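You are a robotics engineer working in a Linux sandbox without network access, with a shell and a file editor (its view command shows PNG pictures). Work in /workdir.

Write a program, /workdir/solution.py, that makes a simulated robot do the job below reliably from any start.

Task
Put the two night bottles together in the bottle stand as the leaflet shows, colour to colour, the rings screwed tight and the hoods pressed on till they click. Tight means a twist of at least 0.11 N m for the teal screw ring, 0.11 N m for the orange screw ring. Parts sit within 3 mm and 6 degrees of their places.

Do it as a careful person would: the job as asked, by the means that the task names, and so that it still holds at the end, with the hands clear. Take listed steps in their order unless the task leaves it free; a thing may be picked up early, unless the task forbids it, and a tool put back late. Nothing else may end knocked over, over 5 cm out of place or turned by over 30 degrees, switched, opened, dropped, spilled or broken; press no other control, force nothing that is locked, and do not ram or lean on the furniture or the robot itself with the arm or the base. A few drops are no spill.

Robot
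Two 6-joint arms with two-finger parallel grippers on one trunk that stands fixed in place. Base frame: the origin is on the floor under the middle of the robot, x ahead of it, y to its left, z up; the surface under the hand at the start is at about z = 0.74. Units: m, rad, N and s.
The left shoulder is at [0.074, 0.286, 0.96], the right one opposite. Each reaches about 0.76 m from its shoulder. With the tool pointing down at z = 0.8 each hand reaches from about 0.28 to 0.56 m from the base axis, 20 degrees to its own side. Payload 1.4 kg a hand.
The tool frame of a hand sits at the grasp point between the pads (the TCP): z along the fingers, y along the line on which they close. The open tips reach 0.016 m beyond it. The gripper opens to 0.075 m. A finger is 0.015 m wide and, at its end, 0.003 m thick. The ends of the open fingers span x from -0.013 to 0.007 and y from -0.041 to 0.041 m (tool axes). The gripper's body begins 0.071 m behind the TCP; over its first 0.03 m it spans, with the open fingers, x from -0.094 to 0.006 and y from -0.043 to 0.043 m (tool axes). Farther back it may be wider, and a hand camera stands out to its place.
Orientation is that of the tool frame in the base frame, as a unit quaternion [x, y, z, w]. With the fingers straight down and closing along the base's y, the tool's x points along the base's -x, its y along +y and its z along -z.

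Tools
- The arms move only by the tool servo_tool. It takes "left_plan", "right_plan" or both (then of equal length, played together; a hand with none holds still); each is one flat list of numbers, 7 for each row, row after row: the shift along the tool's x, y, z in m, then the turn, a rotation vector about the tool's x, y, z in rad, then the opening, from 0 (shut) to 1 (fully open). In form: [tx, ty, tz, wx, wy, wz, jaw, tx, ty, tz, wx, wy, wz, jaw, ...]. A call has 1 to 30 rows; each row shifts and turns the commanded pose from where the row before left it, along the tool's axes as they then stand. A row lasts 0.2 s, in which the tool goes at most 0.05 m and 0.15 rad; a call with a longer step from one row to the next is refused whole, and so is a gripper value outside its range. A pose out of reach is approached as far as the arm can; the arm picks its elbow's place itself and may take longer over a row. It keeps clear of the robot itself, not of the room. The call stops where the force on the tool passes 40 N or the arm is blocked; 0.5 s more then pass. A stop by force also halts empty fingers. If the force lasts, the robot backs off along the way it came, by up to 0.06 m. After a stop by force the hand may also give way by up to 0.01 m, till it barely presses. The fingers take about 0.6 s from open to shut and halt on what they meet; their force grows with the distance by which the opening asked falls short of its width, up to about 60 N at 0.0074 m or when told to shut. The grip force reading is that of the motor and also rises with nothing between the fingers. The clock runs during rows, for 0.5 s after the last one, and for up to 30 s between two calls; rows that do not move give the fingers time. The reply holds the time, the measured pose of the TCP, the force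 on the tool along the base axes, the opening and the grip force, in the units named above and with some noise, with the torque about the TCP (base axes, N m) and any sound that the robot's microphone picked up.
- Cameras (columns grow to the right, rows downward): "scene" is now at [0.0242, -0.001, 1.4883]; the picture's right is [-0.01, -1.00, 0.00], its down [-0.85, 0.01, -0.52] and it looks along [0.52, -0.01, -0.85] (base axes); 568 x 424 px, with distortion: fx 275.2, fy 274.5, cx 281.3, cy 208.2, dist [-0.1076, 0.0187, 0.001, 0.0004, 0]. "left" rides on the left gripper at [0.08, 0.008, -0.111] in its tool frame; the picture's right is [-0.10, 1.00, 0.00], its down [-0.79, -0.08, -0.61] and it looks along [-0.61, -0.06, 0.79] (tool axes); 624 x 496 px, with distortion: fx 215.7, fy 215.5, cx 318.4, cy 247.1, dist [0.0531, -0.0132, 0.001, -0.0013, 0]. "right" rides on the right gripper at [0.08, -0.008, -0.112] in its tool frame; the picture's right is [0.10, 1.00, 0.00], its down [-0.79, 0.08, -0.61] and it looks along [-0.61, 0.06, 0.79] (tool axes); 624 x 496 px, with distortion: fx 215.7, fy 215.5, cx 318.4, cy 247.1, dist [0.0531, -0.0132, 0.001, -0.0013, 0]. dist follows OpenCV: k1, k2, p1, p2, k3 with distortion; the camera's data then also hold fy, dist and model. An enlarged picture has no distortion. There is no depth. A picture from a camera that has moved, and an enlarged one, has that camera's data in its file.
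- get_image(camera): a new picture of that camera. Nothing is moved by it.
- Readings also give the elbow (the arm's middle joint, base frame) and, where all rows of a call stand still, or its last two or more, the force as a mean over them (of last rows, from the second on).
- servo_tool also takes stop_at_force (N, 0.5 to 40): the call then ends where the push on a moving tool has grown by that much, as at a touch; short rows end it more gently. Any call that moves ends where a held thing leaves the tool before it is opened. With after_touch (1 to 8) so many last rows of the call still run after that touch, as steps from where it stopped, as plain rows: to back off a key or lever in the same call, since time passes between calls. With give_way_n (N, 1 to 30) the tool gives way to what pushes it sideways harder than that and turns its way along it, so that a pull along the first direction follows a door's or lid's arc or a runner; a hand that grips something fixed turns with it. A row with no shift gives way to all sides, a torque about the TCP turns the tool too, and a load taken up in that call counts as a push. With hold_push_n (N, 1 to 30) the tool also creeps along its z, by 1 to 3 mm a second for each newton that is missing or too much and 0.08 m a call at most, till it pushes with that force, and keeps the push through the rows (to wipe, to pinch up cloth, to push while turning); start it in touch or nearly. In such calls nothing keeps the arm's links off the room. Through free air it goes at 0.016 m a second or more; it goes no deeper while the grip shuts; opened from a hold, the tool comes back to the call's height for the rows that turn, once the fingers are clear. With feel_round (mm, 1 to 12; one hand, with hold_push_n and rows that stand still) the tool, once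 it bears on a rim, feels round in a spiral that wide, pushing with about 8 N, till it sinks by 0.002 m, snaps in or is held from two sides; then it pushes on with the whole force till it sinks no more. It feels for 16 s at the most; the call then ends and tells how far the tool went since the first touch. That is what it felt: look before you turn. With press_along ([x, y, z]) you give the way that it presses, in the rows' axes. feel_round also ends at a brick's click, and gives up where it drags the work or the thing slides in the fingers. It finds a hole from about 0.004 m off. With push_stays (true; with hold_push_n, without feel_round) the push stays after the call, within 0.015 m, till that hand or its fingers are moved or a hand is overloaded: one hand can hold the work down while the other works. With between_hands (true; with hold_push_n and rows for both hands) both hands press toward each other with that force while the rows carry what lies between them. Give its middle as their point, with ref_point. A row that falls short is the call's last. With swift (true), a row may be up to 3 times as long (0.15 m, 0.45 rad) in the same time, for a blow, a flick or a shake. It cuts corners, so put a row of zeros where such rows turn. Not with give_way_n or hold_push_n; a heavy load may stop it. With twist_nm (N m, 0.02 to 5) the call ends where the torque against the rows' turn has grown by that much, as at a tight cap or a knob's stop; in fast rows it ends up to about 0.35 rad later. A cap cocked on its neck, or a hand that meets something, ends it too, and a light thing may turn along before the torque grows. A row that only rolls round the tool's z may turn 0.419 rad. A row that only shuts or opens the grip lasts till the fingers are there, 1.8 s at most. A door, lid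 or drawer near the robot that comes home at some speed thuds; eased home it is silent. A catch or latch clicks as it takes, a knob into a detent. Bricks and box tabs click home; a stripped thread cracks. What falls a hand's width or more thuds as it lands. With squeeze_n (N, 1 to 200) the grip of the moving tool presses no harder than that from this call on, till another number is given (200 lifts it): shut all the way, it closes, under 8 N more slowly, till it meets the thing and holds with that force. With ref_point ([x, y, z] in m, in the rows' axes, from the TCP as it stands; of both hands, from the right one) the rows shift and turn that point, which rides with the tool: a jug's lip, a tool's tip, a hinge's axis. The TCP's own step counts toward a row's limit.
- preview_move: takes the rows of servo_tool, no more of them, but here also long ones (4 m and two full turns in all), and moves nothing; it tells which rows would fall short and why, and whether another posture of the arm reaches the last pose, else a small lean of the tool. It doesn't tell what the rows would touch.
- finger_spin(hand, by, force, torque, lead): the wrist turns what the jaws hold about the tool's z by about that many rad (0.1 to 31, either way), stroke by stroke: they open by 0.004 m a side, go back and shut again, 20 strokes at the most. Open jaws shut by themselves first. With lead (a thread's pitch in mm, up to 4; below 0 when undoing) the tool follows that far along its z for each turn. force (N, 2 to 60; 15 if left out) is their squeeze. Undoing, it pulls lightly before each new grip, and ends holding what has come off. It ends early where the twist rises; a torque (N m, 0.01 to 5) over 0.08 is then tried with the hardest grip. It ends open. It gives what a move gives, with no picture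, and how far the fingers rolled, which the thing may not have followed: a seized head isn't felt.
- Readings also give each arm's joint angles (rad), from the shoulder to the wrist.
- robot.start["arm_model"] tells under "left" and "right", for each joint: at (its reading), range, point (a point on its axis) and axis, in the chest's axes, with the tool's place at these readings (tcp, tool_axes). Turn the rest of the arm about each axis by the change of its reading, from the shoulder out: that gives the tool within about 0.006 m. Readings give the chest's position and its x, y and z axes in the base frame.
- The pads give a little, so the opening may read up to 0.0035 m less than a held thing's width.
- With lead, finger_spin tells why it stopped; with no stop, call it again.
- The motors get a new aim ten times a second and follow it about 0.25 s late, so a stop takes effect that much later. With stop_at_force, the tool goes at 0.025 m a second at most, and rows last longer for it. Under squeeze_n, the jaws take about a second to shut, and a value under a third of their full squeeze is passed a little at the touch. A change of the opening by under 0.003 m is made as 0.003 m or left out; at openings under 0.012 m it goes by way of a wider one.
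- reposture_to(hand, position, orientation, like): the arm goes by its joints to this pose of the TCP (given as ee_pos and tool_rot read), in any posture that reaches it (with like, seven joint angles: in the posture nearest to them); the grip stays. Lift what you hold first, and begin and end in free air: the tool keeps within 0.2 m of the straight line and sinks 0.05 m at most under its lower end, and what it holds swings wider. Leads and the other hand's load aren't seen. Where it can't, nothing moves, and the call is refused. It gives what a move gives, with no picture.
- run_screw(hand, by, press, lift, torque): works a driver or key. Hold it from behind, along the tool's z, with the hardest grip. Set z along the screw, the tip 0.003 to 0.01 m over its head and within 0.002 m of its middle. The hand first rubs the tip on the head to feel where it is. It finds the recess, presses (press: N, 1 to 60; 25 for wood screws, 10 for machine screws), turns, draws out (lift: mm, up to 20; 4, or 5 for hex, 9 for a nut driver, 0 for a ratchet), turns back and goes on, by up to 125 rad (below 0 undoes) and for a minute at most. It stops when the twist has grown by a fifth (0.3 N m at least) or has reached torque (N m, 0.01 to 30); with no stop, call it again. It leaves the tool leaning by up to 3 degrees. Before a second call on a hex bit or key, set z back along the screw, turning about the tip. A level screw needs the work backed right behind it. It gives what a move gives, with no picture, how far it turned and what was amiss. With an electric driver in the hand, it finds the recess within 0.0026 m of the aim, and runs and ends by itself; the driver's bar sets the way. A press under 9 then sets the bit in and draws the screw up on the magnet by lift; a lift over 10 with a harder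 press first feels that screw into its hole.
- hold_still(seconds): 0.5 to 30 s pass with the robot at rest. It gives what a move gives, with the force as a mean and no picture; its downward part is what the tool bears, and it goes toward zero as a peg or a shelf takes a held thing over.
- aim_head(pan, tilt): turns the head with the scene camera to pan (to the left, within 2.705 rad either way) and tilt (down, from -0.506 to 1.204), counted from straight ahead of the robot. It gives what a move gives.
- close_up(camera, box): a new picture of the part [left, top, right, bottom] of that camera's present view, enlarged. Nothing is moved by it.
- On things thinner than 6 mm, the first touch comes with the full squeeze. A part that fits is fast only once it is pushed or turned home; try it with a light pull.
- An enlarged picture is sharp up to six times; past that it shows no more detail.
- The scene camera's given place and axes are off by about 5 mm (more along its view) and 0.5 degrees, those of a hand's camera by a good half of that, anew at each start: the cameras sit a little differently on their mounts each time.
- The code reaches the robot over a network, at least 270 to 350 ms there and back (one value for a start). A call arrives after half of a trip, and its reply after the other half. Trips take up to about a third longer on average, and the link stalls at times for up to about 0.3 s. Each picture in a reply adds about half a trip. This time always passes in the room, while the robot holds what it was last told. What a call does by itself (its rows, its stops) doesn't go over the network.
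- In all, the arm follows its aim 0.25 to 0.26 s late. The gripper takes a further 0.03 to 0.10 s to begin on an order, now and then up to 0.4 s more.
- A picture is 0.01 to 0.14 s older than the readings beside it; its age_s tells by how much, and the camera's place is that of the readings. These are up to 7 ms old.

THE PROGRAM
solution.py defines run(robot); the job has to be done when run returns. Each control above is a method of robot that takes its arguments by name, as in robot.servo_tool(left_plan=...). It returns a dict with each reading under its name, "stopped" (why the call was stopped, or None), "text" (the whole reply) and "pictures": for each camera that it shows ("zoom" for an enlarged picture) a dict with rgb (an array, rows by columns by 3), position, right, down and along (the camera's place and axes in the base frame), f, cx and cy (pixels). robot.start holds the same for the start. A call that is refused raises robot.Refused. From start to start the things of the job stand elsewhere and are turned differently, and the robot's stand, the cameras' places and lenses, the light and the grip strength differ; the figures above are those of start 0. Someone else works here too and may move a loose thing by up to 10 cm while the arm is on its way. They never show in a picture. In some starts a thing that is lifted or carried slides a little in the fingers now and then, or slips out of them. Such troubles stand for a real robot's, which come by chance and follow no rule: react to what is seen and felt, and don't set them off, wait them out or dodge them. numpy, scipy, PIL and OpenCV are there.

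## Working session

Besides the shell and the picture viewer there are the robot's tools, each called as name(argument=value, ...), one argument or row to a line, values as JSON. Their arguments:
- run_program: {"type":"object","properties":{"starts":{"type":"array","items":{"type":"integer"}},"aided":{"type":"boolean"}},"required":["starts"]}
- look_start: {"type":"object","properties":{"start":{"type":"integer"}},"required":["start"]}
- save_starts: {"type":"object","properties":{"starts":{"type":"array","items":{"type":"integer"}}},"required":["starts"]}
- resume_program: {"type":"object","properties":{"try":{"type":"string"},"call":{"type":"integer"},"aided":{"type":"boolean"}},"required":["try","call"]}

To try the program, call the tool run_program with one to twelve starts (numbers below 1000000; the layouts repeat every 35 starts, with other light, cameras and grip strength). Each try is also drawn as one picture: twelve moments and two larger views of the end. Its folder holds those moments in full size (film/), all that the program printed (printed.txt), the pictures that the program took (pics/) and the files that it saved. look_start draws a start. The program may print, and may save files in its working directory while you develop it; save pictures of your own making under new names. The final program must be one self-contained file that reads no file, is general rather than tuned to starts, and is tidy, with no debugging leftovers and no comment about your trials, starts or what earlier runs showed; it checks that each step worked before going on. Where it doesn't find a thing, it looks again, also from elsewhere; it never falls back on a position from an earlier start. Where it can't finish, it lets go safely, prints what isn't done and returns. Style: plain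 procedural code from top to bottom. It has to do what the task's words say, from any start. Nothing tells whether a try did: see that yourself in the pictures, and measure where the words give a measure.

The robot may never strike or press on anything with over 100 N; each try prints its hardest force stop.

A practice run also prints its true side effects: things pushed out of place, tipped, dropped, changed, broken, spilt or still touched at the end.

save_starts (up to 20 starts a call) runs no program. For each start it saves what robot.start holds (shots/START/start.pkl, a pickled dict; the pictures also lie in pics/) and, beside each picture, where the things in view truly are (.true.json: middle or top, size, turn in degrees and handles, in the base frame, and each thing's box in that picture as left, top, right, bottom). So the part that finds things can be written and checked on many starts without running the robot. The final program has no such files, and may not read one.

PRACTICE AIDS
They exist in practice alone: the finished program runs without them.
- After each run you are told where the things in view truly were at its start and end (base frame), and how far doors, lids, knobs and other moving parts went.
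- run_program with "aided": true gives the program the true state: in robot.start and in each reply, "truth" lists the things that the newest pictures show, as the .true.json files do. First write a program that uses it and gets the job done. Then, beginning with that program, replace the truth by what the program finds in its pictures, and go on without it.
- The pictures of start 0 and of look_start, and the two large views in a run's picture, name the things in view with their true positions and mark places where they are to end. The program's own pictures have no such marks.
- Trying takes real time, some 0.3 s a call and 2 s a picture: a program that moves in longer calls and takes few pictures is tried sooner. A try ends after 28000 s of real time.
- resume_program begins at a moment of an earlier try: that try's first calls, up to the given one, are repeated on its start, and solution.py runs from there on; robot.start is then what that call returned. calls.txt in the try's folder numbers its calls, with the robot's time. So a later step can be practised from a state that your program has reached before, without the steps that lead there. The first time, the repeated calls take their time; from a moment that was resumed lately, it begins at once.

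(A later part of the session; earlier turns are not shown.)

run_program(
  starts=[8,10,13,14,15,18,20,21,24,25,27,30],
  aided=true,
)

```text
start 8: the program ran to its end; ended at 1438 s after 692 calls; force stops 0; side effects: none; picture: runs/030_start8/film.png
truly, at the start (base frame, m): bottle stand middle [0.386, -0.058, 0.758], turned 68.0 degrees; teal wide bottle middle [0.547, 0.116, 0.79], turned 60.0 degrees; vent tube middle [0.451, 0.212, 0.779], turned -146.0 degrees; wide teat middle [0.533, 0.405, 0.759], turned 95.0 degrees; orange wide bottle middle [0.638, -0.264, 0.79], turned 96.0 degrees; vent tube middle [0.533, -0.042, 0.779], turned -116.0 degrees; wide teat middle [0.4, -0.374, 0.759], turned -103.0 degrees; teal screw ring middle [0.352, 0.173, 0.748], turned 26.0 degrees; teal bottle hood middle [0.546, 0.247, 0.767], turned -144.0 degrees; orange screw ring middle [0.331, -0.266, 0.748], turned 143.0 degrees; orange bottle hood middle [0.449, -0.231, 0.767], turned -89.0 degrees; tube holder middle [0.575, -0.006, 0.777], turned -94.0 degrees
truly, at the end (base frame, m): bottle stand middle [0.386, -0.058, 0.758], turned 67.0 degrees; teal wide bottle middle [0.36, -0.108, 0.802], turned 15.0 degrees; vent tube middle [0.403, -0.004, 0.825], turned 165.0 degrees; wide teat middle [0.403, -0.004, 0.873], turned 25.0 degrees; orange wide bottle middle [0.403, -0.004, 0.802], turned 115.0 degrees; vent tube middle [0.361, -0.108, 0.825], turned -133.0 degrees; teal screw ring middle [0.36, -0.108, 0.852], turned -109.0 degrees; teal bottle hood middle [0.36, -0.108, 0.874], turned 176.0 degrees; orange screw ring middle [0.403, -0.004, 0.852], turned -38.0 degrees; orange bottle hood middle [0.403, -0.004, 0.874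], turned -59.0 degrees
#692 Both bottles are put together.

start 10: the program ran to its end; ended at 1633 s after 768 calls; force stops 0; side effects: none; picture: runs/030_start10/film.png
truly, at the start (base frame, m): bottle stand middle [0.329, 0.048, 0.758], turned 174.0 degrees; teal wide bottle middle [0.518, 0.193, 0.79], turned 55.0 degrees; vent tube middle [0.386, -0.124, 0.779], turned 174.0 degrees; wide teat middle [0.612, 0.348, 0.759], turned 131.0 degrees; orange wide bottle middle [0.569, -0.112, 0.79], turned -149.0 degrees; vent tube middle [0.626, -0.202, 0.779], turned 175.0 degrees; wide teat middle [0.712, -0.2, 0.759], turned -147.0 degrees; teal screw ring middle [0.301, 0.201, 0.748], turned 6.0 degrees; teal bottle hood middle [0.524, 0.276, 0.767], turned 176.0 degrees; orange screw ring middle [0.469, -0.205, 0.748], turned 165.0 degrees; orange bottle hood middle [0.45, -0.304, 0.767], turned 176.0 degrees; tube holder middle [0.57, 0.05, 0.777], turned -90.0 degrees
truly, at the end (base frame, m): bottle stand middle [0.329, 0.048, 0.758], turned 174.0 degrees; teal wide bottle middle [0.388, 0.053, 0.808], turned -8.0 degrees; vent tube middle [0.274, 0.048, 0.825], turned -174.0 degrees; wide teat middle [0.275, 0.048, 0.873], turned 52.0 degrees; orange wide bottle middle [0.274, 0.048, 0.802], turned -102.0 degrees; vent tube middle [0.39, 0.065, 0.829], turned -179.0 degrees; teal screw ring middle [0.392, 0.077, 0.852], turned -97.0 degrees; teal bottle hood middle [0.395, 0.087, 0.872], turned 129.0 degrees; orange screw ring middle [0.274, 0.048, 0.852], turned 112.0 degrees; orange bottle hood middle [0.274, 0.048, 0.874], turned -125.0 degrees
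#718 the right hand meets something on its way down
#768 Both bottles are put together.

start 13: the program ran to its end; ended at 1433 s after 675 calls; force stops 0; side effects: none; picture: runs/030_start13/film.png
truly, at the start (base frame, m): bottle stand middle [0.398, -0.116, 0.758], turned 180.0 degrees; teal wide bottle middle [0.395, 0.076, 0.79], turned -65.0 degrees; vent tube middle [0.614, -0.154, 0.779], turned -119.0 degrees; wide teat middle [0.443, 0.192, 0.759], turned -134.0 degrees; orange wide bottle middle [0.591, -0.26, 0.79], turned 173.0 degrees; vent tube middle [0.489, -0.027, 0.779], turned 180.0 degrees; wide teat middle [0.407, -0.021, 0.759], turned -47.0 degrees; teal screw ring middle [0.44, 0.334, 0.748], turned -95.0 degrees; teal bottle hood middle [0.604, 0.298, 0.767], turned -166.0 degrees; orange screw ring middle [0.583, -0.421, 0.748], turned -19.0 degrees; orange bottle hood middle [0.492, -0.224, 0.767], turned -55.0 degrees; tube holder middle [0.57, -0.05, 0.777], turned -90.0 degrees
truly, at the end (base frame, m): bottle stand middle [0.398, -0.116, 0.758], turned 179.0 degrees; teal wide bottle middle [0.453, -0.122, 0.802], turned -110.0 degrees; vent tube middle [0.454, -0.122, 0.825], turned -133.0 degrees; wide teat middle [0.342, -0.122, 0.873], turned -178.0 degrees; orange wide bottle middle [0.342, -0.121, 0.802], turned -164.0 degrees; vent tube middle [0.343, -0.122, 0.825], turned 164.0 degrees; teal screw ring middle [0.453, -0.122, 0.852], turned 117.0 degrees; teal bottle hood middle [0.453, -0.122, 0.874], turned 155.0 degrees; orange screw ring middle [0.342, -0.121, 0.852], turned -86.0 degrees; orange bottle hood middle [0.342, -0.121, 0.874], turned -6.0 degrees
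#675 Both bottles are put together.

start 14: the program ran to its end; ended at 1442 s after 670 calls; force stops 0; side effects: none; picture: runs/030_start14/film.png
truly, at the start (base frame, m): bottle stand middle [0.34, 0.022, 0.758], turned -37.0 degrees; teal wide bottle middle [0.575, 0.1, 0.79], turned 119.0 degrees; vent tube middle [0.332, 0.255, 0.779], turned 127.0 degrees; wide teat middle [0.51, 0.237, 0.759], turned -111.0 degrees; orange wide bottle middle [0.512, -0.208, 0.79], turned 40.0 degrees; vent tube middle [0.5, -0.393, 0.779], turned 81.0 degrees; wide teat middle [0.394, -0.222, 0.759], turned -95.0 degrees; teal screw ring middle [0.338, 0.222, 0.748], turned -115.0 degrees; teal bottle hood middle [0.637, 0.24, 0.767], turned -114.0 degrees; orange screw ring middle [0.711, -0.335, 0.748], turned -27.0 degrees; orange bottle hood middle [0.603, -0.249, 0.767], turned -85.0 degrees
truly, at the end (base frame, m): bottle stand middle [0.34, 0.023, 0.758], turned -37.0 degrees; teal wide bottle middle [0.301, 0.061, 0.802], turned 48.0 degrees; vent tube middle [0.3, 0.061, 0.825], turned 76.0 degrees; orange wide bottle middle [0.389, -0.005, 0.802], turned -116.0 degrees; vent tube middle [0.389, -0.005, 0.825], turned 100.0 degrees; wide teat middle [0.388, -0.005, 0.873], turned 161.0 degrees; teal screw ring middle [0.301, 0.061, 0.852], turned 115.0 degrees; teal bottle hood middle [0.301, 0.061, 0.874], turned -174.0 degrees; orange screw ring middle [0.389, -0.005, 0.852], turned -107.0 degrees; orange bottle hood middle [0.389, -0.005, 0.874], turned -44.0 degrees
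#422 the right hand stopped in row 7 (right hand): the arm was blocked; the commanded pose is now the measured one
#670 Both bottles are put together.

start 15: the program ran to its end; ended at 1530 s after 728 calls; force stops 0; side effects: none; picture: runs/030_start15/film.png
truly, at the start (base frame, m): bottle stand middle [0.511, 0.097, 0.758], turned -91.0 degrees; teal wide bottle middle [0.373, 0.337, 0.79], turned 5.0 degrees; vent tube middle [0.558, 0.302, 0.779], turned 151.0 degrees; wide teat middle [0.435, 0.251, 0.759], turned 151.0 degrees; orange wide bottle middle [0.619, -0.089, 0.79], turned -179.0 degrees; vent tube middle [0.409, 0.157, 0.779], turned -51.0 degrees; wide teat middle [0.419, -0.225, 0.759], turned -145.0 degrees; teal screw ring middle [0.378, 0.066, 0.748], turned -56.0 degrees; teal bottle hood middle [0.716, 0.383, 0.767], turned -43.0 degrees; orange screw ring middle [0.394, -0.052, 0.748], turned 149.0 degrees; orange bottle hood middle [0.597, -0.19, 0.767], turned 22.0 degrees; tube holder middle [0.62, 0.1, 0.777], turned -90.0 degrees
truly, at the end (base frame, m): bottle stand middle [0.512, 0.097, 0.758], turned -91.0 degrees; teal wide bottle middle [0.52, 0.153, 0.802], turned -136.0 degrees; vent tube middle [0.518, 0.041, 0.825], turned 96.0 degrees; orange wide bottle middle [0.518, 0.042, 0.802], turned -178.0 degrees; vent tube middle [0.519, 0.153, 0.825], turned -80.0 degrees; wide teat middle [0.517, 0.041, 0.873], turned -142.0 degrees; teal screw ring middle [0.52, 0.153, 0.852], turned -138.0 degrees; teal bottle hood middle [0.52, 0.153, 0.874], turned -62.0 degrees; orange screw ring middle [0.518, 0.042, 0.852], turned 58.0 degrees; orange bottle hood middle [0.518, 0.042, 0.874],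 turned 52.0 degrees
#728 Both bottles are put together.

start 18: the program ran to its end; ended at 1470 s after 720 calls; force stops 0; side effects: none; picture: runs/030_start18/film.png
truly, at the start (base frame, m): bottle stand middle [0.377, 0.006, 0.758], turned -146.0 degrees; teal wide bottle middle [0.595, 0.14, 0.79], turned 55.0 degrees; vent tube middle [0.35, -0.168, 0.779], turned 46.0 degrees; wide teat middle [0.516, 0.175, 0.759], turned 170.0 degrees; orange wide bottle middle [0.566, -0.147, 0.79], turned -116.0 degrees; vent tube middle [0.657, -0.262, 0.779], turned -43.0 degrees; wide teat middle [0.469, -0.312, 0.759], turned 78.0 degrees; teal screw ring middle [0.388, 0.279, 0.748], turned 36.0 degrees; teal bottle hood middle [0.57, 0.285, 0.767], turned -54.0 degrees; orange screw ring middle [0.548, -0.237, 0.748], turned 76.0 degrees; orange bottle hood middle [0.467, -0.17, 0.767], turned -87.0 degrees
truly, at the end (base frame, m): bottle stand middle [0.377, 0.007, 0.758], turned -146.0 degrees; teal wide bottle middle [0.427, 0.034, 0.802], turned 20.0 degrees; vent tube middle [0.334, -0.028, 0.825], turned 50.0 degrees; orange wide bottle middle [0.334, -0.028, 0.802], turned -110.0 degrees; vent tube middle [0.427, 0.034, 0.825], turned -80.0 degrees; wide teat middle [0.334, -0.028, 0.873], turned 100.0 degrees; teal screw ring middle [0.427, 0.034, 0.852], turned 157.0 degrees; teal bottle hood middle [0.427, 0.034, 0.874], turned -93.0 degrees; orange screw ring middle [0.334, -0.028, 0.852], turned -1.0 degrees; orange bottle hood middle [0.334, -0.028, 0.874], turned -68.0 degrees
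#134 the jaws did not close on the teal tube as they should
#720 Both bottles are put together.

start 20: the program ran to its end; ended at 1368 s after 650 calls; force stops 0; side effects: none; picture: runs/030_start20/film.png
truly, at the start (base frame, m): bottle stand middle [0.364, 0.185, 0.758], turned -180.0 degrees; teal wide bottle middle [0.598, 0.268, 0.79], turned -65.0 degrees; vent tube middle [0.403, 0.077, 0.779], turned -64.0 degrees; wide teat middle [0.38, 0.411, 0.759], turned 87.0 degrees; orange wide bottle middle [0.473, -0.049, 0.79], turned -111.0 degrees; vent tube middle [0.402, 0.285, 0.779], turned 109.0 degrees; wide teat middle [0.309, -0.017, 0.759], turned -39.0 degrees; teal screw ring middle [0.64, 0.49, 0.748], turned -101.0 degrees; teal bottle hood middle [0.482, 0.305, 0.767], turned -78.0 degrees; orange screw ring middle [0.603, -0.08, 0.748], turned 111.0 degrees; orange bottle hood middle [0.568, -0.236, 0.767], turned 26.0 degrees; tube holder middle [0.57, 0.15, 0.777], turned -90.0 degrees
truly, at the end (base frame, m): bottle stand middle [0.364, 0.186, 0.758], turned 180.0 degrees; teal wide bottle middle [0.42, 0.181, 0.802], turned -101.0 degrees; vent tube middle [0.419, 0.181, 0.825], turned -74.0 degrees; wide teat middle [0.309, 0.181, 0.873], turned 36.0 degrees; orange wide bottle middle [0.309, 0.181, 0.802], turned -145.0 degrees; vent tube middle [0.309, 0.181, 0.825], turned 69.0 degrees; teal screw ring middle [0.42, 0.181, 0.852], turned 111.0 degrees; teal bottle hood middle [0.42, 0.181, 0.874], turned -97.0 degrees; orange screw ring middle [0.309, 0.181, 0.852], turned 47.0 degrees; orange bottle hood middle [0.309, 0.181, 0.874], turned 75.0 degrees
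#650 Both bottles are put together.

start 21: the program ran to its end; ended at 1782 s after 833 calls; force stops 0; side effects: none; picture: runs/030_start21/film.png
truly, at the start (base frame, m): bottle stand middle [0.304, -0.018, 0.758], turned -90.0 degrees; teal wide bottle middle [0.349, 0.162, 0.79], turned -172.0 degrees; vent tube middle [0.389, 0.35, 0.779], turned -153.0 degrees; wide teat middle [0.519, 0.239, 0.759], turned 66.0 degrees; orange wide bottle middle [0.501, -0.153, 0.79], turned -65.0 degrees; vent tube middle [0.567, 0.144, 0.779], turned 112.0 degrees; wide teat middle [0.539, -0.026, 0.759], turned 178.0 degrees; teal screw ring middle [0.446, 0.437, 0.748], turned -98.0 degrees; teal bottle hood middle [0.605, 0.27, 0.767], turned 156.0 degrees; orange screw ring middle [0.311, -0.245, 0.748], turned -14.0 degrees; orange bottle hood middle [0.611, -0.298, 0.767], turned 0.0 degrees; tube holder middle [0.521, 0.112, 0.777], turned -81.0 degrees
truly, at the end (base frame, m): bottle stand middle [0.304, -0.018, 0.758], turned -90.0 degrees; teal wide bottle middle [0.311, 0.037, 0.802], turned 153.0 degrees; vent tube middle [0.311, 0.037, 0.825], turned 131.0 degrees; orange wide bottle middle [0.309, -0.074, 0.802], turned -169.0 degrees; vent tube middle [0.31, -0.073, 0.825], turned -19.0 degrees; wide teat middle [0.309, -0.073, 0.873], turned 176.0 degrees; teal screw ring middle [0.311, 0.037, 0.852], turned 85.0 degrees; teal bottle hood middle [0.311, 0.037, 0.874], turned 96.0 degrees; orange screw ring middle [0.309, -0.074, 0.852], turned -118.0 degrees; orange bottle hood middle [0.309, -0.074, 0.874], turned 40.0 degrees
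#185 the jaws did not close on the orange tube as they should
#196 no longer in the same place: orange tube
#339 no longer in the same place: orange ring
#353 no longer in the same place: orange ring
#833 Both bottles are put together.

start 24: the program ran to its end; ended at 1461 s after 710 calls; force stops 0; side effects: none; picture: runs/030_start24/film.png
truly, at the start (base frame, m): bottle stand middle [0.454, -0.05, 0.758], turned -90.0 degrees; teal wide bottle middle [0.361, 0.262, 0.79], turned 50.0 degrees; vent tube middle [0.618, -0.249, 0.779], turned 83.0 degrees; wide teat middle [0.363, 0.083, 0.759], turned 85.0 degrees; orange wide bottle middle [0.491, -0.208, 0.79], turned -73.0 degrees; vent tube middle [0.337, -0.317, 0.779], turned -26.0 degrees; wide teat middle [0.316, -0.07, 0.759], turned -6.0 degrees; teal screw ring middle [0.513, 0.283, 0.748], turned 137.0 degrees; teal bottle hood middle [0.611, 0.242, 0.767], turned -64.0 degrees; orange screw ring middle [0.305, -0.271, 0.748], turned -162.0 degrees; orange bottle hood middle [0.491, -0.32, 0.767], turned 57.0 degrees; tube holder middle [0.57, -0.05, 0.777], turned -90.0 degrees
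truly, at the end (base frame, m): bottle stand middle [0.454, -0.05, 0.758], turned -90.0 degrees; teal wide bottle middle [0.462, 0.006, 0.802], turned 110.0 degrees; vent tube middle [0.462, 0.007, 0.825], turned 97.0 degrees; orange wide bottle middle [0.46, -0.105, 0.802], turned -68.0 degrees; vent tube middle [0.46, -0.106, 0.825], turned 32.0 degrees; wide teat middle [0.46, -0.106, 0.873], turned 72.0 degrees; teal screw ring middle [0.462, 0.006, 0.852], turned -3.0 degrees; teal bottle hood middle [0.462, 0.006, 0.874], turned -94.0 degrees; orange screw ring middle [0.46, -0.105, 0.852], turned 172.0 degrees; orange bottle hood middle [0.46, -0.105, 0.874], turned 87.0 degrees
#710 Both bottles are put together.

start 25: the program ran to its end; ended at 1536 s after 729 calls; force stops 0; side effects: none; picture: runs/030_start25/film.png
truly, at the start (base frame, m): bottle stand middle [0.335, 0.131, 0.758], turned 59.0 degrees; teal wide bottle middle [0.51, 0.267, 0.79], turned -15.0 degrees; vent tube middle [0.596, 0.352, 0.779], turned 173.0 degrees; wide teat middle [0.35, 0.345, 0.759], turned -79.0 degrees; orange wide bottle middle [0.263, -0.114, 0.79], turned -20.0 degrees; vent tube middle [0.38, -0.03, 0.779], turned 175.0 degrees; wide teat middle [0.452, -0.102, 0.759], turned -139.0 degrees; teal screw ring middle [0.422, 0.465, 0.748], turned -55.0 degrees; teal bottle hood middle [0.598, 0.462, 0.767], turned 169.0 degrees; orange screw ring middle [0.456, -0.23, 0.748], turned 173.0 degrees; orange bottle hood middle [0.653, -0.136, 0.767], turned 6.0 degrees
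truly, at the end (base frame, m): bottle stand middle [0.335, 0.131, 0.758], turned 59.0 degrees; teal wide bottle middle [0.301, 0.087, 0.802], turned -169.0 degrees; vent tube middle [0.359, 0.184, 0.825], turned 124.0 degrees; wide teat middle [0.359, 0.184, 0.873], turned -127.0 degrees; orange wide bottle middle [0.36, 0.183, 0.802], turned 34.0 degrees; vent tube middle [0.301, 0.088, 0.825], turned -50.0 degrees; teal screw ring middle [0.301, 0.087, 0.852], turned 131.0 degrees; teal bottle hood middle [0.301, 0.087, 0.874], turned 89.0 degrees; orange screw ring middle [0.36, 0.183, 0.852], turned 113.0 degrees; orange bottle hood middle [0.36, 0.183, 0.874], turned 75.0 degrees
#126 no longer in the same place: teal tube
#729 Both bottles are put together.

start 27: the program ran to its end; ended at 1512 s after 706 calls; force stops 0; side effects: none; picture: runs/030_start27/film.png
truly, at the start (base frame, m): bottle stand middle [0.366, -0.088, 0.758], turned -179.0 degrees; teal wide bottle middle [0.577, 0.12, 0.79], turned -149.0 degrees; vent tube middle [0.431, 0.191, 0.779], turned -177.0 degrees; wide teat middle [0.459, 0.067, 0.759], turned -149.0 degrees; orange wide bottle middle [0.404, -0.224, 0.79], turned -134.0 degrees; vent tube middle [0.518, -0.029, 0.779], turned 105.0 degrees; wide teat middle [0.614, -0.109, 0.759], turned 23.0 degrees; teal screw ring middle [0.449, 0.275, 0.748], turned -72.0 degrees; teal bottle hood middle [0.584, 0.31, 0.767], turned 116.0 degrees; orange screw ring middle [0.608, -0.25, 0.748], turned -107.0 degrees; orange bottle hood middle [0.477, -0.318, 0.767], turned -159.0 degrees
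truly, at the end (base frame, m): bottle stand middle [0.367, -0.087, 0.758], turned -179.0 degrees; teal wide bottle middle [0.423, -0.093, 0.802], turned 169.0 degrees; vent tube middle [0.31, -0.093, 0.825], turned -51.0 degrees; wide teat middle [0.31, -0.093, 0.873], turned -30.0 degrees; orange wide bottle middle [0.31, -0.094, 0.802], turned -98.0 degrees; vent tube middle [0.423, -0.093, 0.825], turned 51.0 degrees; teal screw ring middle [0.423, -0.093, 0.852], turned 136.0 degrees; teal bottle hood middle [0.423, -0.093, 0.874], turned 65.0 degrees; orange screw ring middle [0.31, -0.094, 0.852], turned -171.0 degrees; orange bottle hood middle [0.31, -0.094, 0.874], turned -120.0 degrees
#143 the jaws did not close on the teal tube as they should
#706 Both bottles are put together.

start 30: the program ran to its end; ended at 1522 s after 733 calls; force stops 0; side effects: none; picture: runs/030_start30/film.png
truly, at the start (base frame, m): bottle stand middle [0.504, 0.0, 0.758], turned -90.0 degrees; teal wide bottle middle [0.61, 0.116, 0.79], turned 162.0 degrees; vent tube middle [0.392, 0.135, 0.779], turned -124.0 degrees; wide teat middle [0.404, -0.079, 0.759], turned -159.0 degrees; orange wide bottle middle [0.516, -0.176, 0.79], turned 129.0 degrees; vent tube middle [0.355, -0.201, 0.779], turned 149.0 degrees; wide teat middle [0.624, -0.202, 0.759], turned 30.0 degrees; teal screw ring middle [0.326, 0.174, 0.748], turned 139.0 degrees; teal bottle hood middle [0.58, 0.276, 0.767], turned -75.0 degrees; orange screw ring middle [0.374, -0.254, 0.748], turned -154.0 degrees; orange bottle hood middle [0.568, -0.315, 0.767], turned 66.0 degrees; tube holder middle [0.62, 0.0, 0.777], turned -90.0 degrees
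truly, at the end (base frame, m): bottle stand middle [0.506, 0.001, 0.758], turned -90.0 degrees; teal wide bottle middle [0.513, 0.057, 0.802], turned 137.0 degrees; vent tube middle [0.512, 0.057, 0.825], turned -134.0 degrees; orange wide bottle middle [0.513, -0.054, 0.802], turned 124.0 degrees; vent tube middle [0.512, -0.053, 0.825], turned 147.0 degrees; wide teat middle [0.513, -0.053, 0.873], turned 35.0 degrees; teal screw ring middle [0.513, 0.057, 0.852], turned 58.0 degrees; teal bottle hood middle [0.513, 0.057, 0.874], turned -105.0 degrees; orange screw ring middle [0.513, -0.054, 0.852], turned 119.0 degrees; orange bottle hood middle [0.513, -0.054, 0.874], turned 96.0 degrees
#34 no longer in the same place: orange bottle
#733 Both bottles are put together.
```

```bash
cd /workdir; cut -c1-250 runs/030_start10/log.txt | sed -n '/CHECKPOINT next teal hood/,$p' | head -120
```

```text
#601 CHECKPOINT next teal hood t 1273.9 cpu 74
#601 pick teal hood left hood lean 10 az 0 cost 0.7 open 75.0
#602  travel right [250.0, -500.0, 1000.0] miss [-8.6, 10.0, 69.2] F [3.1, -2.6, 0.2] T [0.01, -0.06, 0.04] o 0.075/0.1
#604  travel left [514.6, 264.4, 875.0] miss [1.2, -1.5, -2.4] F [-2.3, -0.1, 1.0] T [0.04, 0.09, 0.03] o 0.0747/0.0
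#605  check left thoo:0.69/0 osle:0.59/0 tsle:0.71/1 missing []
#610   appr 0 True miss [-0.1, 0.1, -0.4] rot 0.1 F [-0.5, -0.1, 1.8] T [0.01, 0.06, 0.05] o 0.0747/0.1
#611  look True teal hood thoo:0.73/0 x  [0.3, -0.7] true [524, 276, 767] t0 est-true [-8.3, -11.4, -1.3]
#613   appr 22.0 True miss [0.4, -0.3, 0.1] rot 0.3 F [-1.2, 0.0, 1.7] T [0.02, 0.05, 0.0] o 0.0747/0.0
#614  look True teal hood thoo:0.72/0 x  [0.4, -0.9] true [524, 276, 767] t0 est-true [-8.2, -11.2, -1.4]
#617   appr 8.0 True miss [0.0, -0.3, -0.5] rot 0.3 F [-5.8, 0.2, 1.3] T [-0.04, 0.06, -0.03] o 0.0747/0.0
#618  look True teal hood thoo:0.68/0 x  [0.4, -0.8] true [524, 276, 767] t0 est-true [-7.9, -11.1, -1.4]
#621   appr 0 True miss [-1.2, -0.8, 1.0] rot 0.2 F [-5.3, 0.2, 1.2] T [-0.01, 0.01, -0.06] o 0.0747/0.0
#622   rise F [1.6, 0.0, -2.7] T [-0.02, -0.04, -0.04] o 0.0747/0.1
#627   appr 0 True miss [-0.1, -0.4, 0.1] rot 0.4 F [-4.5, -0.2, 1.8] T [0.06, 0.09, 0.02] o 0.0747/0.0
#628   jaws 0 F [-1.2, 0.1, 2.3] T [0.08, 0.06, 0.01] o 0.0518/14.9
#629   rise F [0.6, -0.2, -2.2] T [0.07, -0.06, 0.0] o 0.0518/14.7
#629 seat teal hood cost 0.4
#630  travel right [250.0, -500.0, 1000.0] miss [-6.6, 9.0, 68.6] F [0.9, -1.5, -1.3] T [0.02, -0.04, 0.04] o 0.075/0.0
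#631  travel left [379.4, 27.3, 938.2] miss [1.4, -0.4, 1.5] F [5.4, -4.2, 1.1] T [0.02, 0.01, 0.04] o 0.0518/14.5
#632  check left otea:0.69/0 orin:0.88/1 trin:0.56/1 obot:0.85/0 tbot:0.87/0 osoc:0.63/0 tsoc:0.63/6 osle:0.80/3 tsle:0.63/0 ohoo:0.73/1 missing []
#633  travel right [287.8, -213.9, 940.0] miss [-2.5, 6.2, 37.3] F [2.3, -1.9, 0.5] T [-0.07, 0.09, -0.04] o 0.075/0.0
#634  check right orin:0.65/0 ttea:0.95/1 trin:0.63/0 obot:0.75/0 tbot:0.73/0 osoc:0.79/1 tsoc:0.83/1 tsle:0.75/1 osle:0.73/0 missing []
#634  watch True
#636  look True teal hood tsoc:0.77/2 tbot:0.47/4 ttea:0.53/1 trin:0.69/3 thoo:0.88/5 | trin:0.67/1 thoo:0.68/4 x [6.3, -0.1, 31.2] [-0.0, -0.6] true [382, 38, 933] t2 est-true [-5.4, -7.6, -0.7]
#640   appr 49.0 True miss [-2.0, 0.9, -0.7] rot 0.5 F [-4.9, 4.3, -2.0] T [0.03, -0.03, 0.04] o 0.0518/15.0
#643   appr 27.0 True miss [0.5, 0.5, 0.3] rot 0.2 F [-0.0, 0.0, 1.2] T [0.0, -0.02, 0.03] o 0.0564/18.5
#645  look True teal hood tsoc:0.72/8 tbot:0.46/0 trin:0.71/0 thoo:0.78/5 | tbot:0.75/0 trin:0.83/1 thoo:0.70/2 x [6.4, -0.1, 31.0] [0.1, -0.3] true [383, 35, 903] t2 est-true [-5.1, -8.0, -1.6]
#649   appr 16.0 True miss [1.6, -0.1, 3.1] rot 0.4 F [3.5, -3.1, 0.2] T [0.06, 0.04, 0.01] o 0.0564/18.9
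#650   rise F [-0.5, 0.3, -2.5] T [-0.03, -0.07, 0.04] o 0.0564/18.6
#655   appr 16.0 True miss [-0.5, 0.3, 0.4] rot 0.0 F [0.2, -0.3, 1.3] T [0.02, 0.03, 0.03] o 0.0564/18.4
#660   appr 0 True miss [-0.9, 0.4, 0.1] rot 0.3 F [-0.3, 0.3, 1.6] T [0.04, 0.04, 0.02] o 0.0564/18.6
#662  look True teal hood tsoc:0.69/14 tbot:0.52/0 trin:0.76/1 thoo:0.65/4 | tsoc:0.91/1 tbot:0.69/7 trin:0.93/2 thoo:0.67/3 x [6.5, -0.1, 30.8] [0.1, -0.6] true [384, 34, 876] t1 est-true [-5.5, -7.1, -1.7]
#663   jaws 0 F [-0.8, 0.2, 2.2] T [0.01, 0.03, 0.01] o 0.0561/43.3
#664   bear 5 [379.5, 26.3, 877.4] F [3.2, -2.7, 8.3] T [0.0, -0.01, 0.03] o 0.0561/43.9
#665   bear 5 [379.8, 26.6, 876.7] F [0.1, -0.2, 8.9] T [-0.03, -0.03, 0.04] o 0.0561/43.7
#666   bear 5 [379.5, 26.4, 876.1] F [-1.9, 1.4, 12.0] T [-0.04, -0.04, 0.03] o 0.0561/43.5
#667   TEXT heard: snap
#667   bear 5 [379.5, 26.6, 874.8] F [1.8, -1.4, 16.4] T [-0.04, -0.01, -0.01] o 0.0561/43.6
#667   pressed [379.5, 26.6, 874.8] F [1.8, -1.4, 16.4] T [-0.04, -0.01, -0.01] o 0.0561/43.6 1
#667   unload from [379.5, 26.6, 874.8] F [1.8, -1.4, 16.4] T [-0.04, -0.01, -0.01] o 0.0561/43.6
#668   bear -15 [380.6, 26.2, 876.8] F [0.3, -0.5, 5.2] T [-0.02, -0.05, 0.03] o 0.0561/44.1
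#669   bear -4 [380.3, 25.9, 877.2] F [3.3, -2.7, 4.6] T [-0.02, -0.06, 0.0] o 0.0561/44.2
#670   unloaded [380.7, 25.9, 877.7] F [-3.3, 2.3, -0.6] T [0.0, -0.02, -0.04] o 0.0561/43.3
#671   jaws 69.0 F [-4.0, 3.1, -0.8] T [-0.01, -0.08, -0.02] o 0.0691/0.1
#672   rise F [0.4, -0.8, -2.0] T [-0.01, -0.01, 0.02] o 0.0691/0.1
#674  look True teal hood tsoc:0.83/5 tbot:0.52/0 trin:0.52/0 thoo:0.57/3 | tsoc:0.89/3 tbot:0.62/3 thoo:0.63/2 x [0.0, -0.1, 93.4] [-1.2, 0.2] true [384, 35, 874] t0 est-true [-5.0, -7.7, -1.2]
#674 CHECKPOINT next orange hood t 1416.5 cpu 80
#674 pick orange hood right hood lean 10 az 0 cost 0.6 open 75.0
#675  travel left [250.0, 500.0, 1000.0] miss [3.6, 0.0, -0.2] F [-2.2, -2.2, -1.6] T [-0.02, 0.07, 0.03] o 0.0691/0.0
#676  travel right [440.0, -308.4, 874.9] miss [0.2, -4.3, 55.9] F [-4.5, -0.2, 0.6] T [0.01, -0.05, 0.09] o 0.075/0.0
#677  check right ohoo:0.73/1 tsle:0.59/1 osle:0.66/0 missing []
#678   appr 0 True miss [4.0, -2.4, 3.5] rot 2.3 F [5.0, -0.4, -0.8] T [0.03, 0.07, 0.06] o 0.075/0.0
#679  look True orange hood ohoo:0.78/0 x  [0.0, -4.0] true [450, -304, 767] t0 est-true [-9.2, -5.7, 1.4]
#682   appr 22.0 True miss [0.3, 0.0, 0.4] rot 0.5 F [-1.4, -0.2, 2.0] T [0.01, 0.0, -0.03] o 0.075/0.0
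#683  look True orange hood ohoo:0.74/0 x  [-0.0, -3.9] true [450, -304, 767] t0 est-true [-9.4, -6.1, 1.0]
#686   appr 8.0 True miss [0.4, -0.7, -0.4] rot 0.1 F [-0.3, 0.4, 2.0] T [-0.01, 0.06, -0.04] o 0.075/0.0
#687  look True orange hood ohoo:0.65/0 x  [0.0, -3.8] true [450, -304, 767] t0 est-true [-9.3, -6.1, 0.9]
#690   appr 0 True miss [0.2, -0.1, -0.3] rot 0.1 F [-0.4, 0.3, 2.2] T [-0.02, 0.04, -0.01] o 0.075/0.0
#691   jaws 0 F [-1.5, 0.2, 1.6] T [-0.01, 0.02, 0.06] o 0.0518/14.6
#692   rise F [1.9, 0.5, -1.9] T [0.0, -0.05, -0.07] o 0.0518/14.5
#692 seat orange hood cost 0.3
#693  travel right [267.6, 40.8, 937.2] miss [-1.9, 8.5, 2.5] F [0.7, 0.9, 1.1] T [0.01, 0.06, 0.04] o 0.0518/14.9
#694  check right orin:0.27/0! thoo:0.67/0 trin:0.60/0 obot:0.82/1 tbot:0.86/2 osoc:0.73/4 tsoc:0.64/1 tsle:0.79/3 osle:0.76/2 missing []
#695   TEXT left hand out of reach, approached as far as the arm can: row 13 (row 13: the arm would meet the other arm; short by 0.009 m and 0.017 rad)
#695  travel left [24.8, 122.4, 940.0] miss [-223.4, -96.8, -43.0] F [2.5, -1.4, 1.4] T [-0.06, 0.08, 0.02] o 0.075/0.1
#696  check left otea:0.50/1 orin:0.43/4! obot:0.53/2 osoc:0.50/3 tbot:0.92/2 tsoc:0.72/1 missing []
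#696  watch True
#698  look True orange hood osoc:0.85/8 obot:0.65/10 otea:0.22/0! orin:0.63/22 ohoo:0.79/0 | orin:0.68/8 ohoo:0.64/2 x [3.8, -0.0, 31.7] [-0.0, 2.7] true [274, 42, 928] t7 est-true [-4.7, -7.7, 0.7]
#718   appr 49.0 False miss [-1.6, 6.7, -4.1] rot 6.5 F [0.2, -0.3, -0.1] T [-0.01, 0.04, 0.07] o 0.0518/15.3
#718 PRINT the right hand meets something on its way down
#719   unload from [268.6, 32.4, 931.9] F [-0.1, -0.3, 0.2] T [0.02, 0.04, 0.02] o 0.0518/14.8
#719   unloaded [268.6, 32.4, 931.9] F [-0.1, -0.3, 0.2] T [0.02, 0.04, 0.02] o 0.0518/14.8
#721 CHECKPOINT next orange hood t 1523.8 cpu 83
#723  travel left [250.0, 500.0, 1000.0] miss [0.7, -0.7, -0.8] F [-3.2, -2.6, -2.6] T [0.05, 0.02, 0.06] o 0.075/0.1
#724   TEXT right hand out of reach, approached as far as the arm can: row 11 (row 11: joint 4 at its end (1 is at the shoulder); short by 0.005 m and 0.122 rad)
#724  travel right [250.0, -500.0, 1000.0] miss [-25.9, -565.9, 67.2] F [-1.4, 1.9, 39.3] T [-0.75, -3.6, 0.18] o 0.0561/16.9
#728  check scene otea:0.56/2 orin:0.51/1 obot:0.83/2 osoc:0.69/2 tsoc:0.65/1 osle:0.76/1 missing []
#728  check scene otea:0.58/0 orin:0.54/0 obot:0.79/1 osoc:0.72/1 tsoc:0.75/0 osle:0.75/1 missing []
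#728  check scene orin:0.62/0 obot:0.92/0 osoc:0.63/0 tsoc:0.72/0 missing []
#728  search scene missing []
#732  travel right [250.0, -500.0, 1000.0] miss [2.4, -2.3, -1.6] F [0.2, 0.9, 1.2] T [0.09, 0.01, -0.05] o 0.0564/17.6
#732 seat orange hood cost 0.3
#733  travel right [266.9, 38.7, 938.9] miss [2.0, 0.9, -0.7] F [-3.0, -4.8, -1.8] T [-0.03, 0.05, 0.07] o 0.0564/18.2
#734  check right otea:0.61/0 orin:0.60/0 thoo:0.28/1! obot:0.78/0 trin:0.26/4! tbot:0.42/1 osoc:0.73/2 tsoc:0.62/2 tsle:0.75/5 osle:0.80/2 missing []
#735  travel left [322.1, 364.3, 940.0] miss [2.3, 0.1, 1.3] F [0.8, 2.1, 0.3] T [0.03, 0.08, 0.03] o 0.075/0.0
#736  check left otea:0.58/0 orin:0.61/2 obot:0.82/2 thoo:0.22/0! trin:0.25/0! osoc:0.76/0 tbot:0.22/0! tsoc:0.74/0 osle:0.80/0 tsle:0.97/1 missing []
#736  watch True
#738  look True orange hood osoc:0.92/1 obot:0.52/4 otea:0.45/2 orin:0.79/3 ohoo:0.75/0 | otea:0.39/3 orin:0.59/3 ohoo:0.67/0 x [4.0, -0.0, 32.1] [-0.1, 4.2] true [269, 49, 933] t2 est-true [-3.6, -8.3, -0.7]
#740   appr 49.0 True miss [-0.2, 0.3, -0.7] rot 0.2 F [1.0, 3.1, -0.2] T [-0.04, 0.04, 0.04] o 0.0564/17.9
#743   appr 27.0 True miss [1.1, 0.4, -0.8] rot 0.1 F [-0.7, -0.5, 0.9] T [-0.01, 0.06, 0.06] o 0.0564/18.1
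#745  look True orange hood osoc:0.94/3 obot:0.53/3 orin:0.86/1 ohoo:0.69/2 | obot:0.69/3 orin:0.83/23 ohoo:0.65/0 x [4.1, -0.0, 32.3] [-0.2, 4.5] true [272, 47, 902] t0 est-true [-3.4, -7.6, -0.6]
#748   appr 16.0 True miss [0.4, 0.7, -0.7] rot 0.4 F [1.8, 1.8, 0.9] T [0.0, 0.09, 0.01] o 0.0564/18.2
#753   appr 0 True miss [-0.2, 0.4, -0.2] rot 0.5 F [0.9, 1.9, 5.8] T [-0.03, 0.13, -0.01] o 0.0564/18.3
#755  look True orange hood osoc:0.92/4 obot:0.54/5 orin:0.83/1 ohoo:0.76/4 | obot:0.68/1 orin:0.89/0 ohoo:0.57/0 x [4.0, -0.0, 32.4] [-0.1, 4.4] true [273, 48, 875] t1 est-true [-3.5, -7.9, -0.5]
#756   jaws 0 F [0.6, 1.7, 6.3] T [-0.06, 0.1, -0.04] o 0.0561/43.7
#757   bear 5 [266.9, 36.2, 878.9] F [0.7, 1.6, 8.8] T [-0.05, 0.13, -0.01] o 0.0561/43.7
#758   bear 5 [267.6, 36.1, 877.9] F [-1.2, -1.6, 10.8] T [0.0, 0.05, 0.0] o 0.0561/43.1
#759   TEXT heard: snap
#759   bear 5 [265.9, 35.9, 876.9] F [-0.4, -0.9, 14.4] T [0.07, 0.17, -0.01] o 0.0561/43.6
#759   pressed [265.9, 35.9, 876.9] F [-0.4, -0.9, 14.4] T [0.07, 0.17, -0.01] o 0.0561/43.6 1
#759   unload from [265.9, 35.9, 876.9] F [-0.4, -0.9, 14.4] T [0.07, 0.17, -0.01] o 0.0561/43.6
#760   bear -13 [266.9, 36.7, 878.8] F [-0.0, 0.1, 5.2] T [-0.01, 0.23, -0.06] o 0.0561/43.4
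#761   bear -2 [267.4, 36.2, 878.9] F [1.8, 3.6, 6.9] T [-0.04, 0.21, -0.01] o 0.0561/43.6
#762   unloaded [267.7, 36.3, 879.1] F [-2.0, -2.3, 1.1] T [0.02, 0.04, 0.0] o 0.0561/43.6
#763   jaws 69.0 F [-2.6, -4.2, -0.6] T [0.04, 0.03, -0.01] o 0.0691/0.1
#764   rise F [0.7, 0.7, -2.1] T [0.07, 0.01, -0.02] o 0.0691/0.0
#766  look True orange hood osoc:0.94/2 obot:0.55/6 orin:0.52/1 ohoo:0.60/1 | osoc:0.91/5 obot:0.71/6 orin:0.56/1 ohoo:0.52/2 x [0.3, 0.4, 94.0] [1.3, -1.1] true [274, 48, 874] t0 est-true [-4.7, -8.1, -0.8]
#767  travel left [250.0, 500.0, 1000.0] miss [-2.1, 0.8, 1.0] F [-2.6, -2.4, -2.3] T [0.0, -0.02, -0.02] o 0.075/0.0
#768  travel right [250.0, -500.0, 1000.0] miss [2.4, -1.1, -1.2] F [-2.1, 2.6, -1.8] T [0.0, 0.08, 0.0] o 0.0691/0.0
#768 PRINT Both bottles are put together.
#768 END t 1632.8 cpu 91
```

View /workdir/runs/030_start10/film.png

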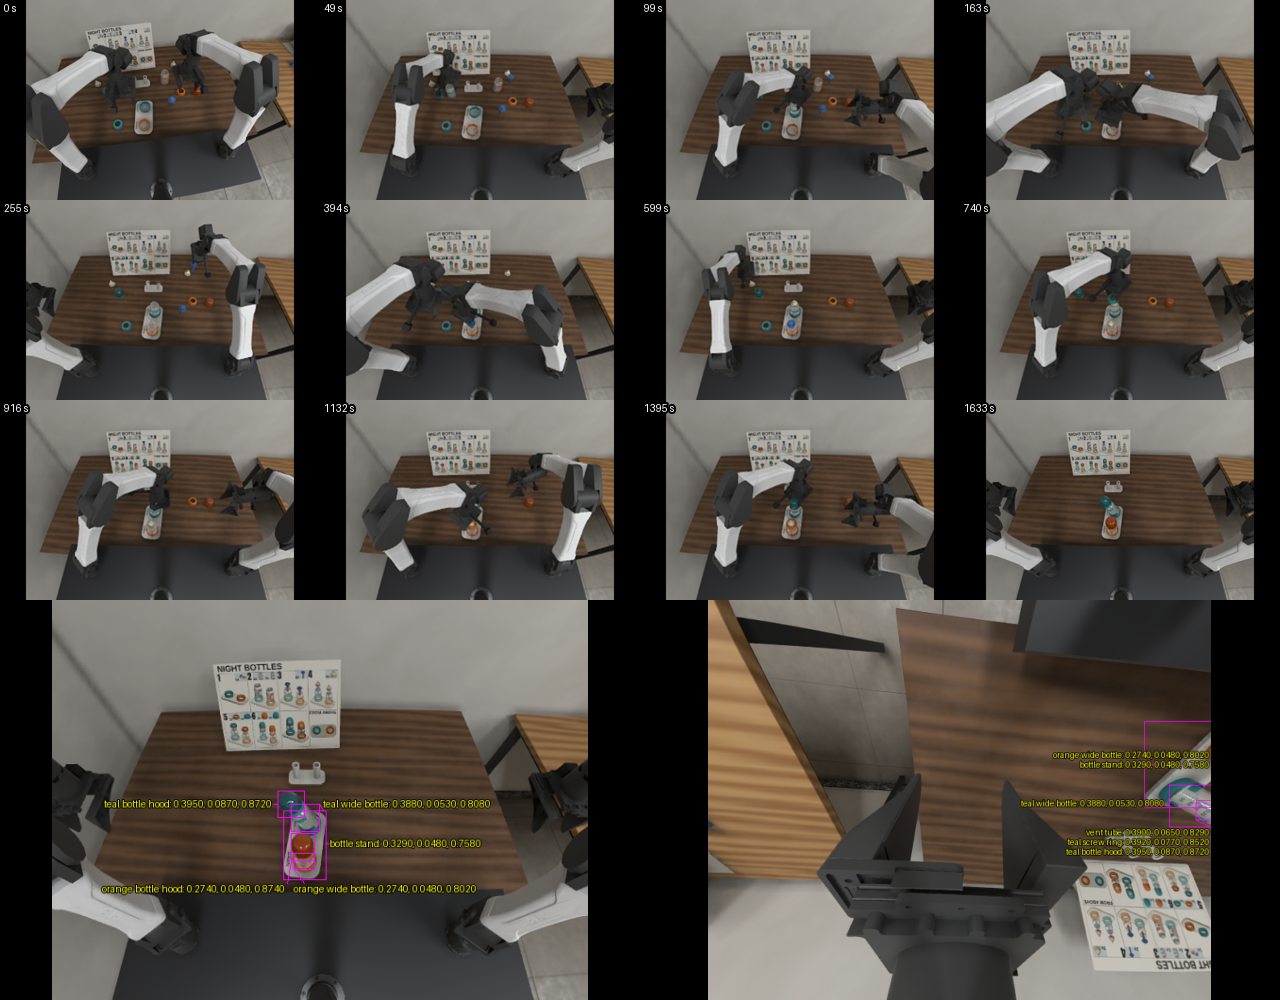

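```bash
cd /workdir; cut -c1-250 runs/030_start10/log.txt | sed -n '/^#5[0-9][0-9]/p' | grep -n -i 'travel\|TEXT\|watch\|strokes\|CHECKP'; grep -v '^left_\|^right_\|^chest\|^head\|^$' runs/030_start10/texts.txt | sed -n '/^#5[12][0-9] /,/^#531 /p' | cut -c1-330 | head -70; sed -n '520,530p;598,606p' runs/030_start10/calls.txt | cut -c1-200
```

```text
11:#530 CHECKPOINT next orange ring t 1096.5 cpu 64
12:#530 strokes orange ring left [ 10.  50. 150.]
13:#531  travel right [250.0, -500.0, 1000.0] miss [-7.4, 7.3, 67.5] F [-1.9, 2.1, -0.3] T [0.03, 0.02, -0.02] o 0.0632/0.1
14:#533  travel left [267.4, 40.6, 908.2] miss [0.4, -3.1, -0.2] F [-1.2, 1.8, -0.3] T [0.07, 0.01, -0.05] o 0.0747/0.1
16:#535  travel right [435.3, -157.5, 940.0] miss [-3.7, 5.4, 39.0] F [0.0, 0.2, 0.8] T [-0.07, 0.05, -0.03] o 0.075/0.0
18:#536  watch True
55:#591   TEXT stopped in row 13 (left hand): the torque grew by the amount asked; the commanded pose is now the measured one
#510 servo_tool {'right_plan': (6, [0.0008, 0.0007, 0.0049, 0.0, 0.0, 0.0], 0.0)}
time_s: 1061.1
right joints allow a turn about the tool's z of: [2.094, 0.0]
#511 servo_tool {'right_plan': (6, [0.0008, 0.0007, 0.0048, 0.0, 0.0, 0.0], 0.0)}
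time_s: 1063.2
right joints allow a turn about the tool's z of: [2.094, 0.0]
#512 servo_tool {'right_plan': (6, [0.0007, 0.0007, 0.0047, 0.0, 0.0, 0.0], 0.0)}
time_s: 1065.3
right joints allow a turn about the tool's z of: [2.094, 0.0]
#513 servo_tool {'right_plan': (6, [0.0007, 0.0007, 0.0044, 0.0, 0.0, 0.0], 0.0)}
time_s: 1067.3
right joints allow a turn about the tool's z of: [2.094, 0.0]
#514 servo_tool {'right_plan': (6, [0.0007, 0.0006, 0.0043, 0.0, 0.0, 0.0], 0.0)}
time_s: 1069.4
right joints allow a turn about the tool's z of: [2.094, 0.0]
#515 servo_tool {'right_plan': (6, [0.0007, 0.0006, 0.0042, 0.0, 0.0, 0.0], 0.0)}
time_s: 1071.4
right joints allow a turn about the tool's z of: [2.094, 0.0]
#516 servo_tool {'right_plan': (6, [0.0006, 0.0006, 0.0041, 0.0, 0.0, 0.0], 0.0)}
time_s: 1073.5
right joints allow a turn about the tool's z of: [2.094, 0.0]
#517 servo_tool {'right_plan': (6, [0.0006, 0.0006, 0.004, 0.0, 0.0, 0.0], 0.0)}
time_s: 1075.6
right joints allow a turn about the tool's z of: [2.094, 0.0]
#518 servo_tool {'right_plan': (6, [0.0006, 0.0006, 0.004, 0.0, 0.0, 0.0], 0.0)}
time_s: 1077.8
right joints allow a turn about the tool's z of: [2.094, 0.0]
#519 servo_tool {'right_plan': (5, [0.0006, 0.0006, 0.0039, 0.0, 0.0, 0.0], 0.0)}
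time_s: 1079.6
right joints allow a turn about the tool's z of: [2.094, 0.0]
#520 servo_tool {'right_plan': (6, [0.0006, 0.0006, 0.0041, 0.0, 0.0, 0.0], 0.0)}
time_s: 1081.7
right joints allow a turn about the tool's z of: [2.094, 0.0]
#521 servo_tool {'right_plan': (6, [0.0006, 0.0006, 0.0041, 0.0, 0.0, 0.0], 0.0)}
time_s: 1083.9
right joints allow a turn about the tool's z of: [2.094, 0.0]
#522 servo_tool {'right_plan': (6, [0.0006, 0.0006, 0.004, 0.0, 0.0, 0.0], 0.0)}
time_s: 1086.0
right joints allow a turn about the tool's z of: [2.094, 0.0]
#523 servo_tool {'right_plan': (6, [0.0006, 0.0006, 0.004, 0.0, 0.0, 0.0], 0.0)}
time_s: 1088.1
right joints allow a turn about the tool's z of: [2.094, 0.0]
#524 servo_tool {'right_plan': (6, [0.0006, 0.0006, 0.0039, 0.0, 0.0, 0.0], 0.0)}
time_s: 1090.2
right joints allow a turn about the tool's z of: [2.094, 0.0]
#525 close_up {'camera': 'left', 'box': [53, 147, 227, 285]}
3.65 times; it has an f, cx and cy of its own
#526 close_up {'camera': 'right', 'box': [217, 135, 415, 292]}
3.19 times; it has an f, cx and cy of its own
#527 servo_tool {'right_plan': (4, [0.0, 0.0, 0.0, 0.0, 0.0, 0.0], 0.844)}
time_s: 1093.8
right joints allow a turn about the tool's z of: [2.094, 0.0]
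#528 servo_tool {'right_plan': (8, [-0.0077, -0.0068, -0.0489, 0.0, 0.0, 0.0], 0.844)}
time_s: 1096.5
right joints allow a turn about the tool's z of: [2.094, -2.094]
#529 close_up {'camera': 'left', 'box': [55, 149, 224, 283]}
3.77 times; it has an f, cx and cy of its own
#530 close_up {'camera': 'right', 'box': [242, 109, 404, 238]}
3.88 times; it has an f, cx and cy of its own
#531 servo_tool {'right_plan': (29, [0.306, -0.5126, -0.0765, -0.0004, 0.2199, 1.0502], 0.844)}
520 1081.7 s servo_tool
521 1083.9 s servo_tool
522 1086.0 s servo_tool
523 1088.1 s servo_tool
524 1090.2 s servo_tool
525 1090.6 s close_up
526 1091.2 s close_up
527 1093.8 s servo_tool
528 1096.5 s servo_tool
529 1096.9 s close_up
530 1097.5 s close_up
598 1269.5 s servo_tool
599 1269.9 s close_up
600 1270.5 s close_up
601 1273.9 s servo_tool
602 1279.6 s servo_tool
603 1280.7 s reposture_to
604 1285.4 s servo_tool
605 1285.8 s get_image
606 1288.4 s servo_tool
```

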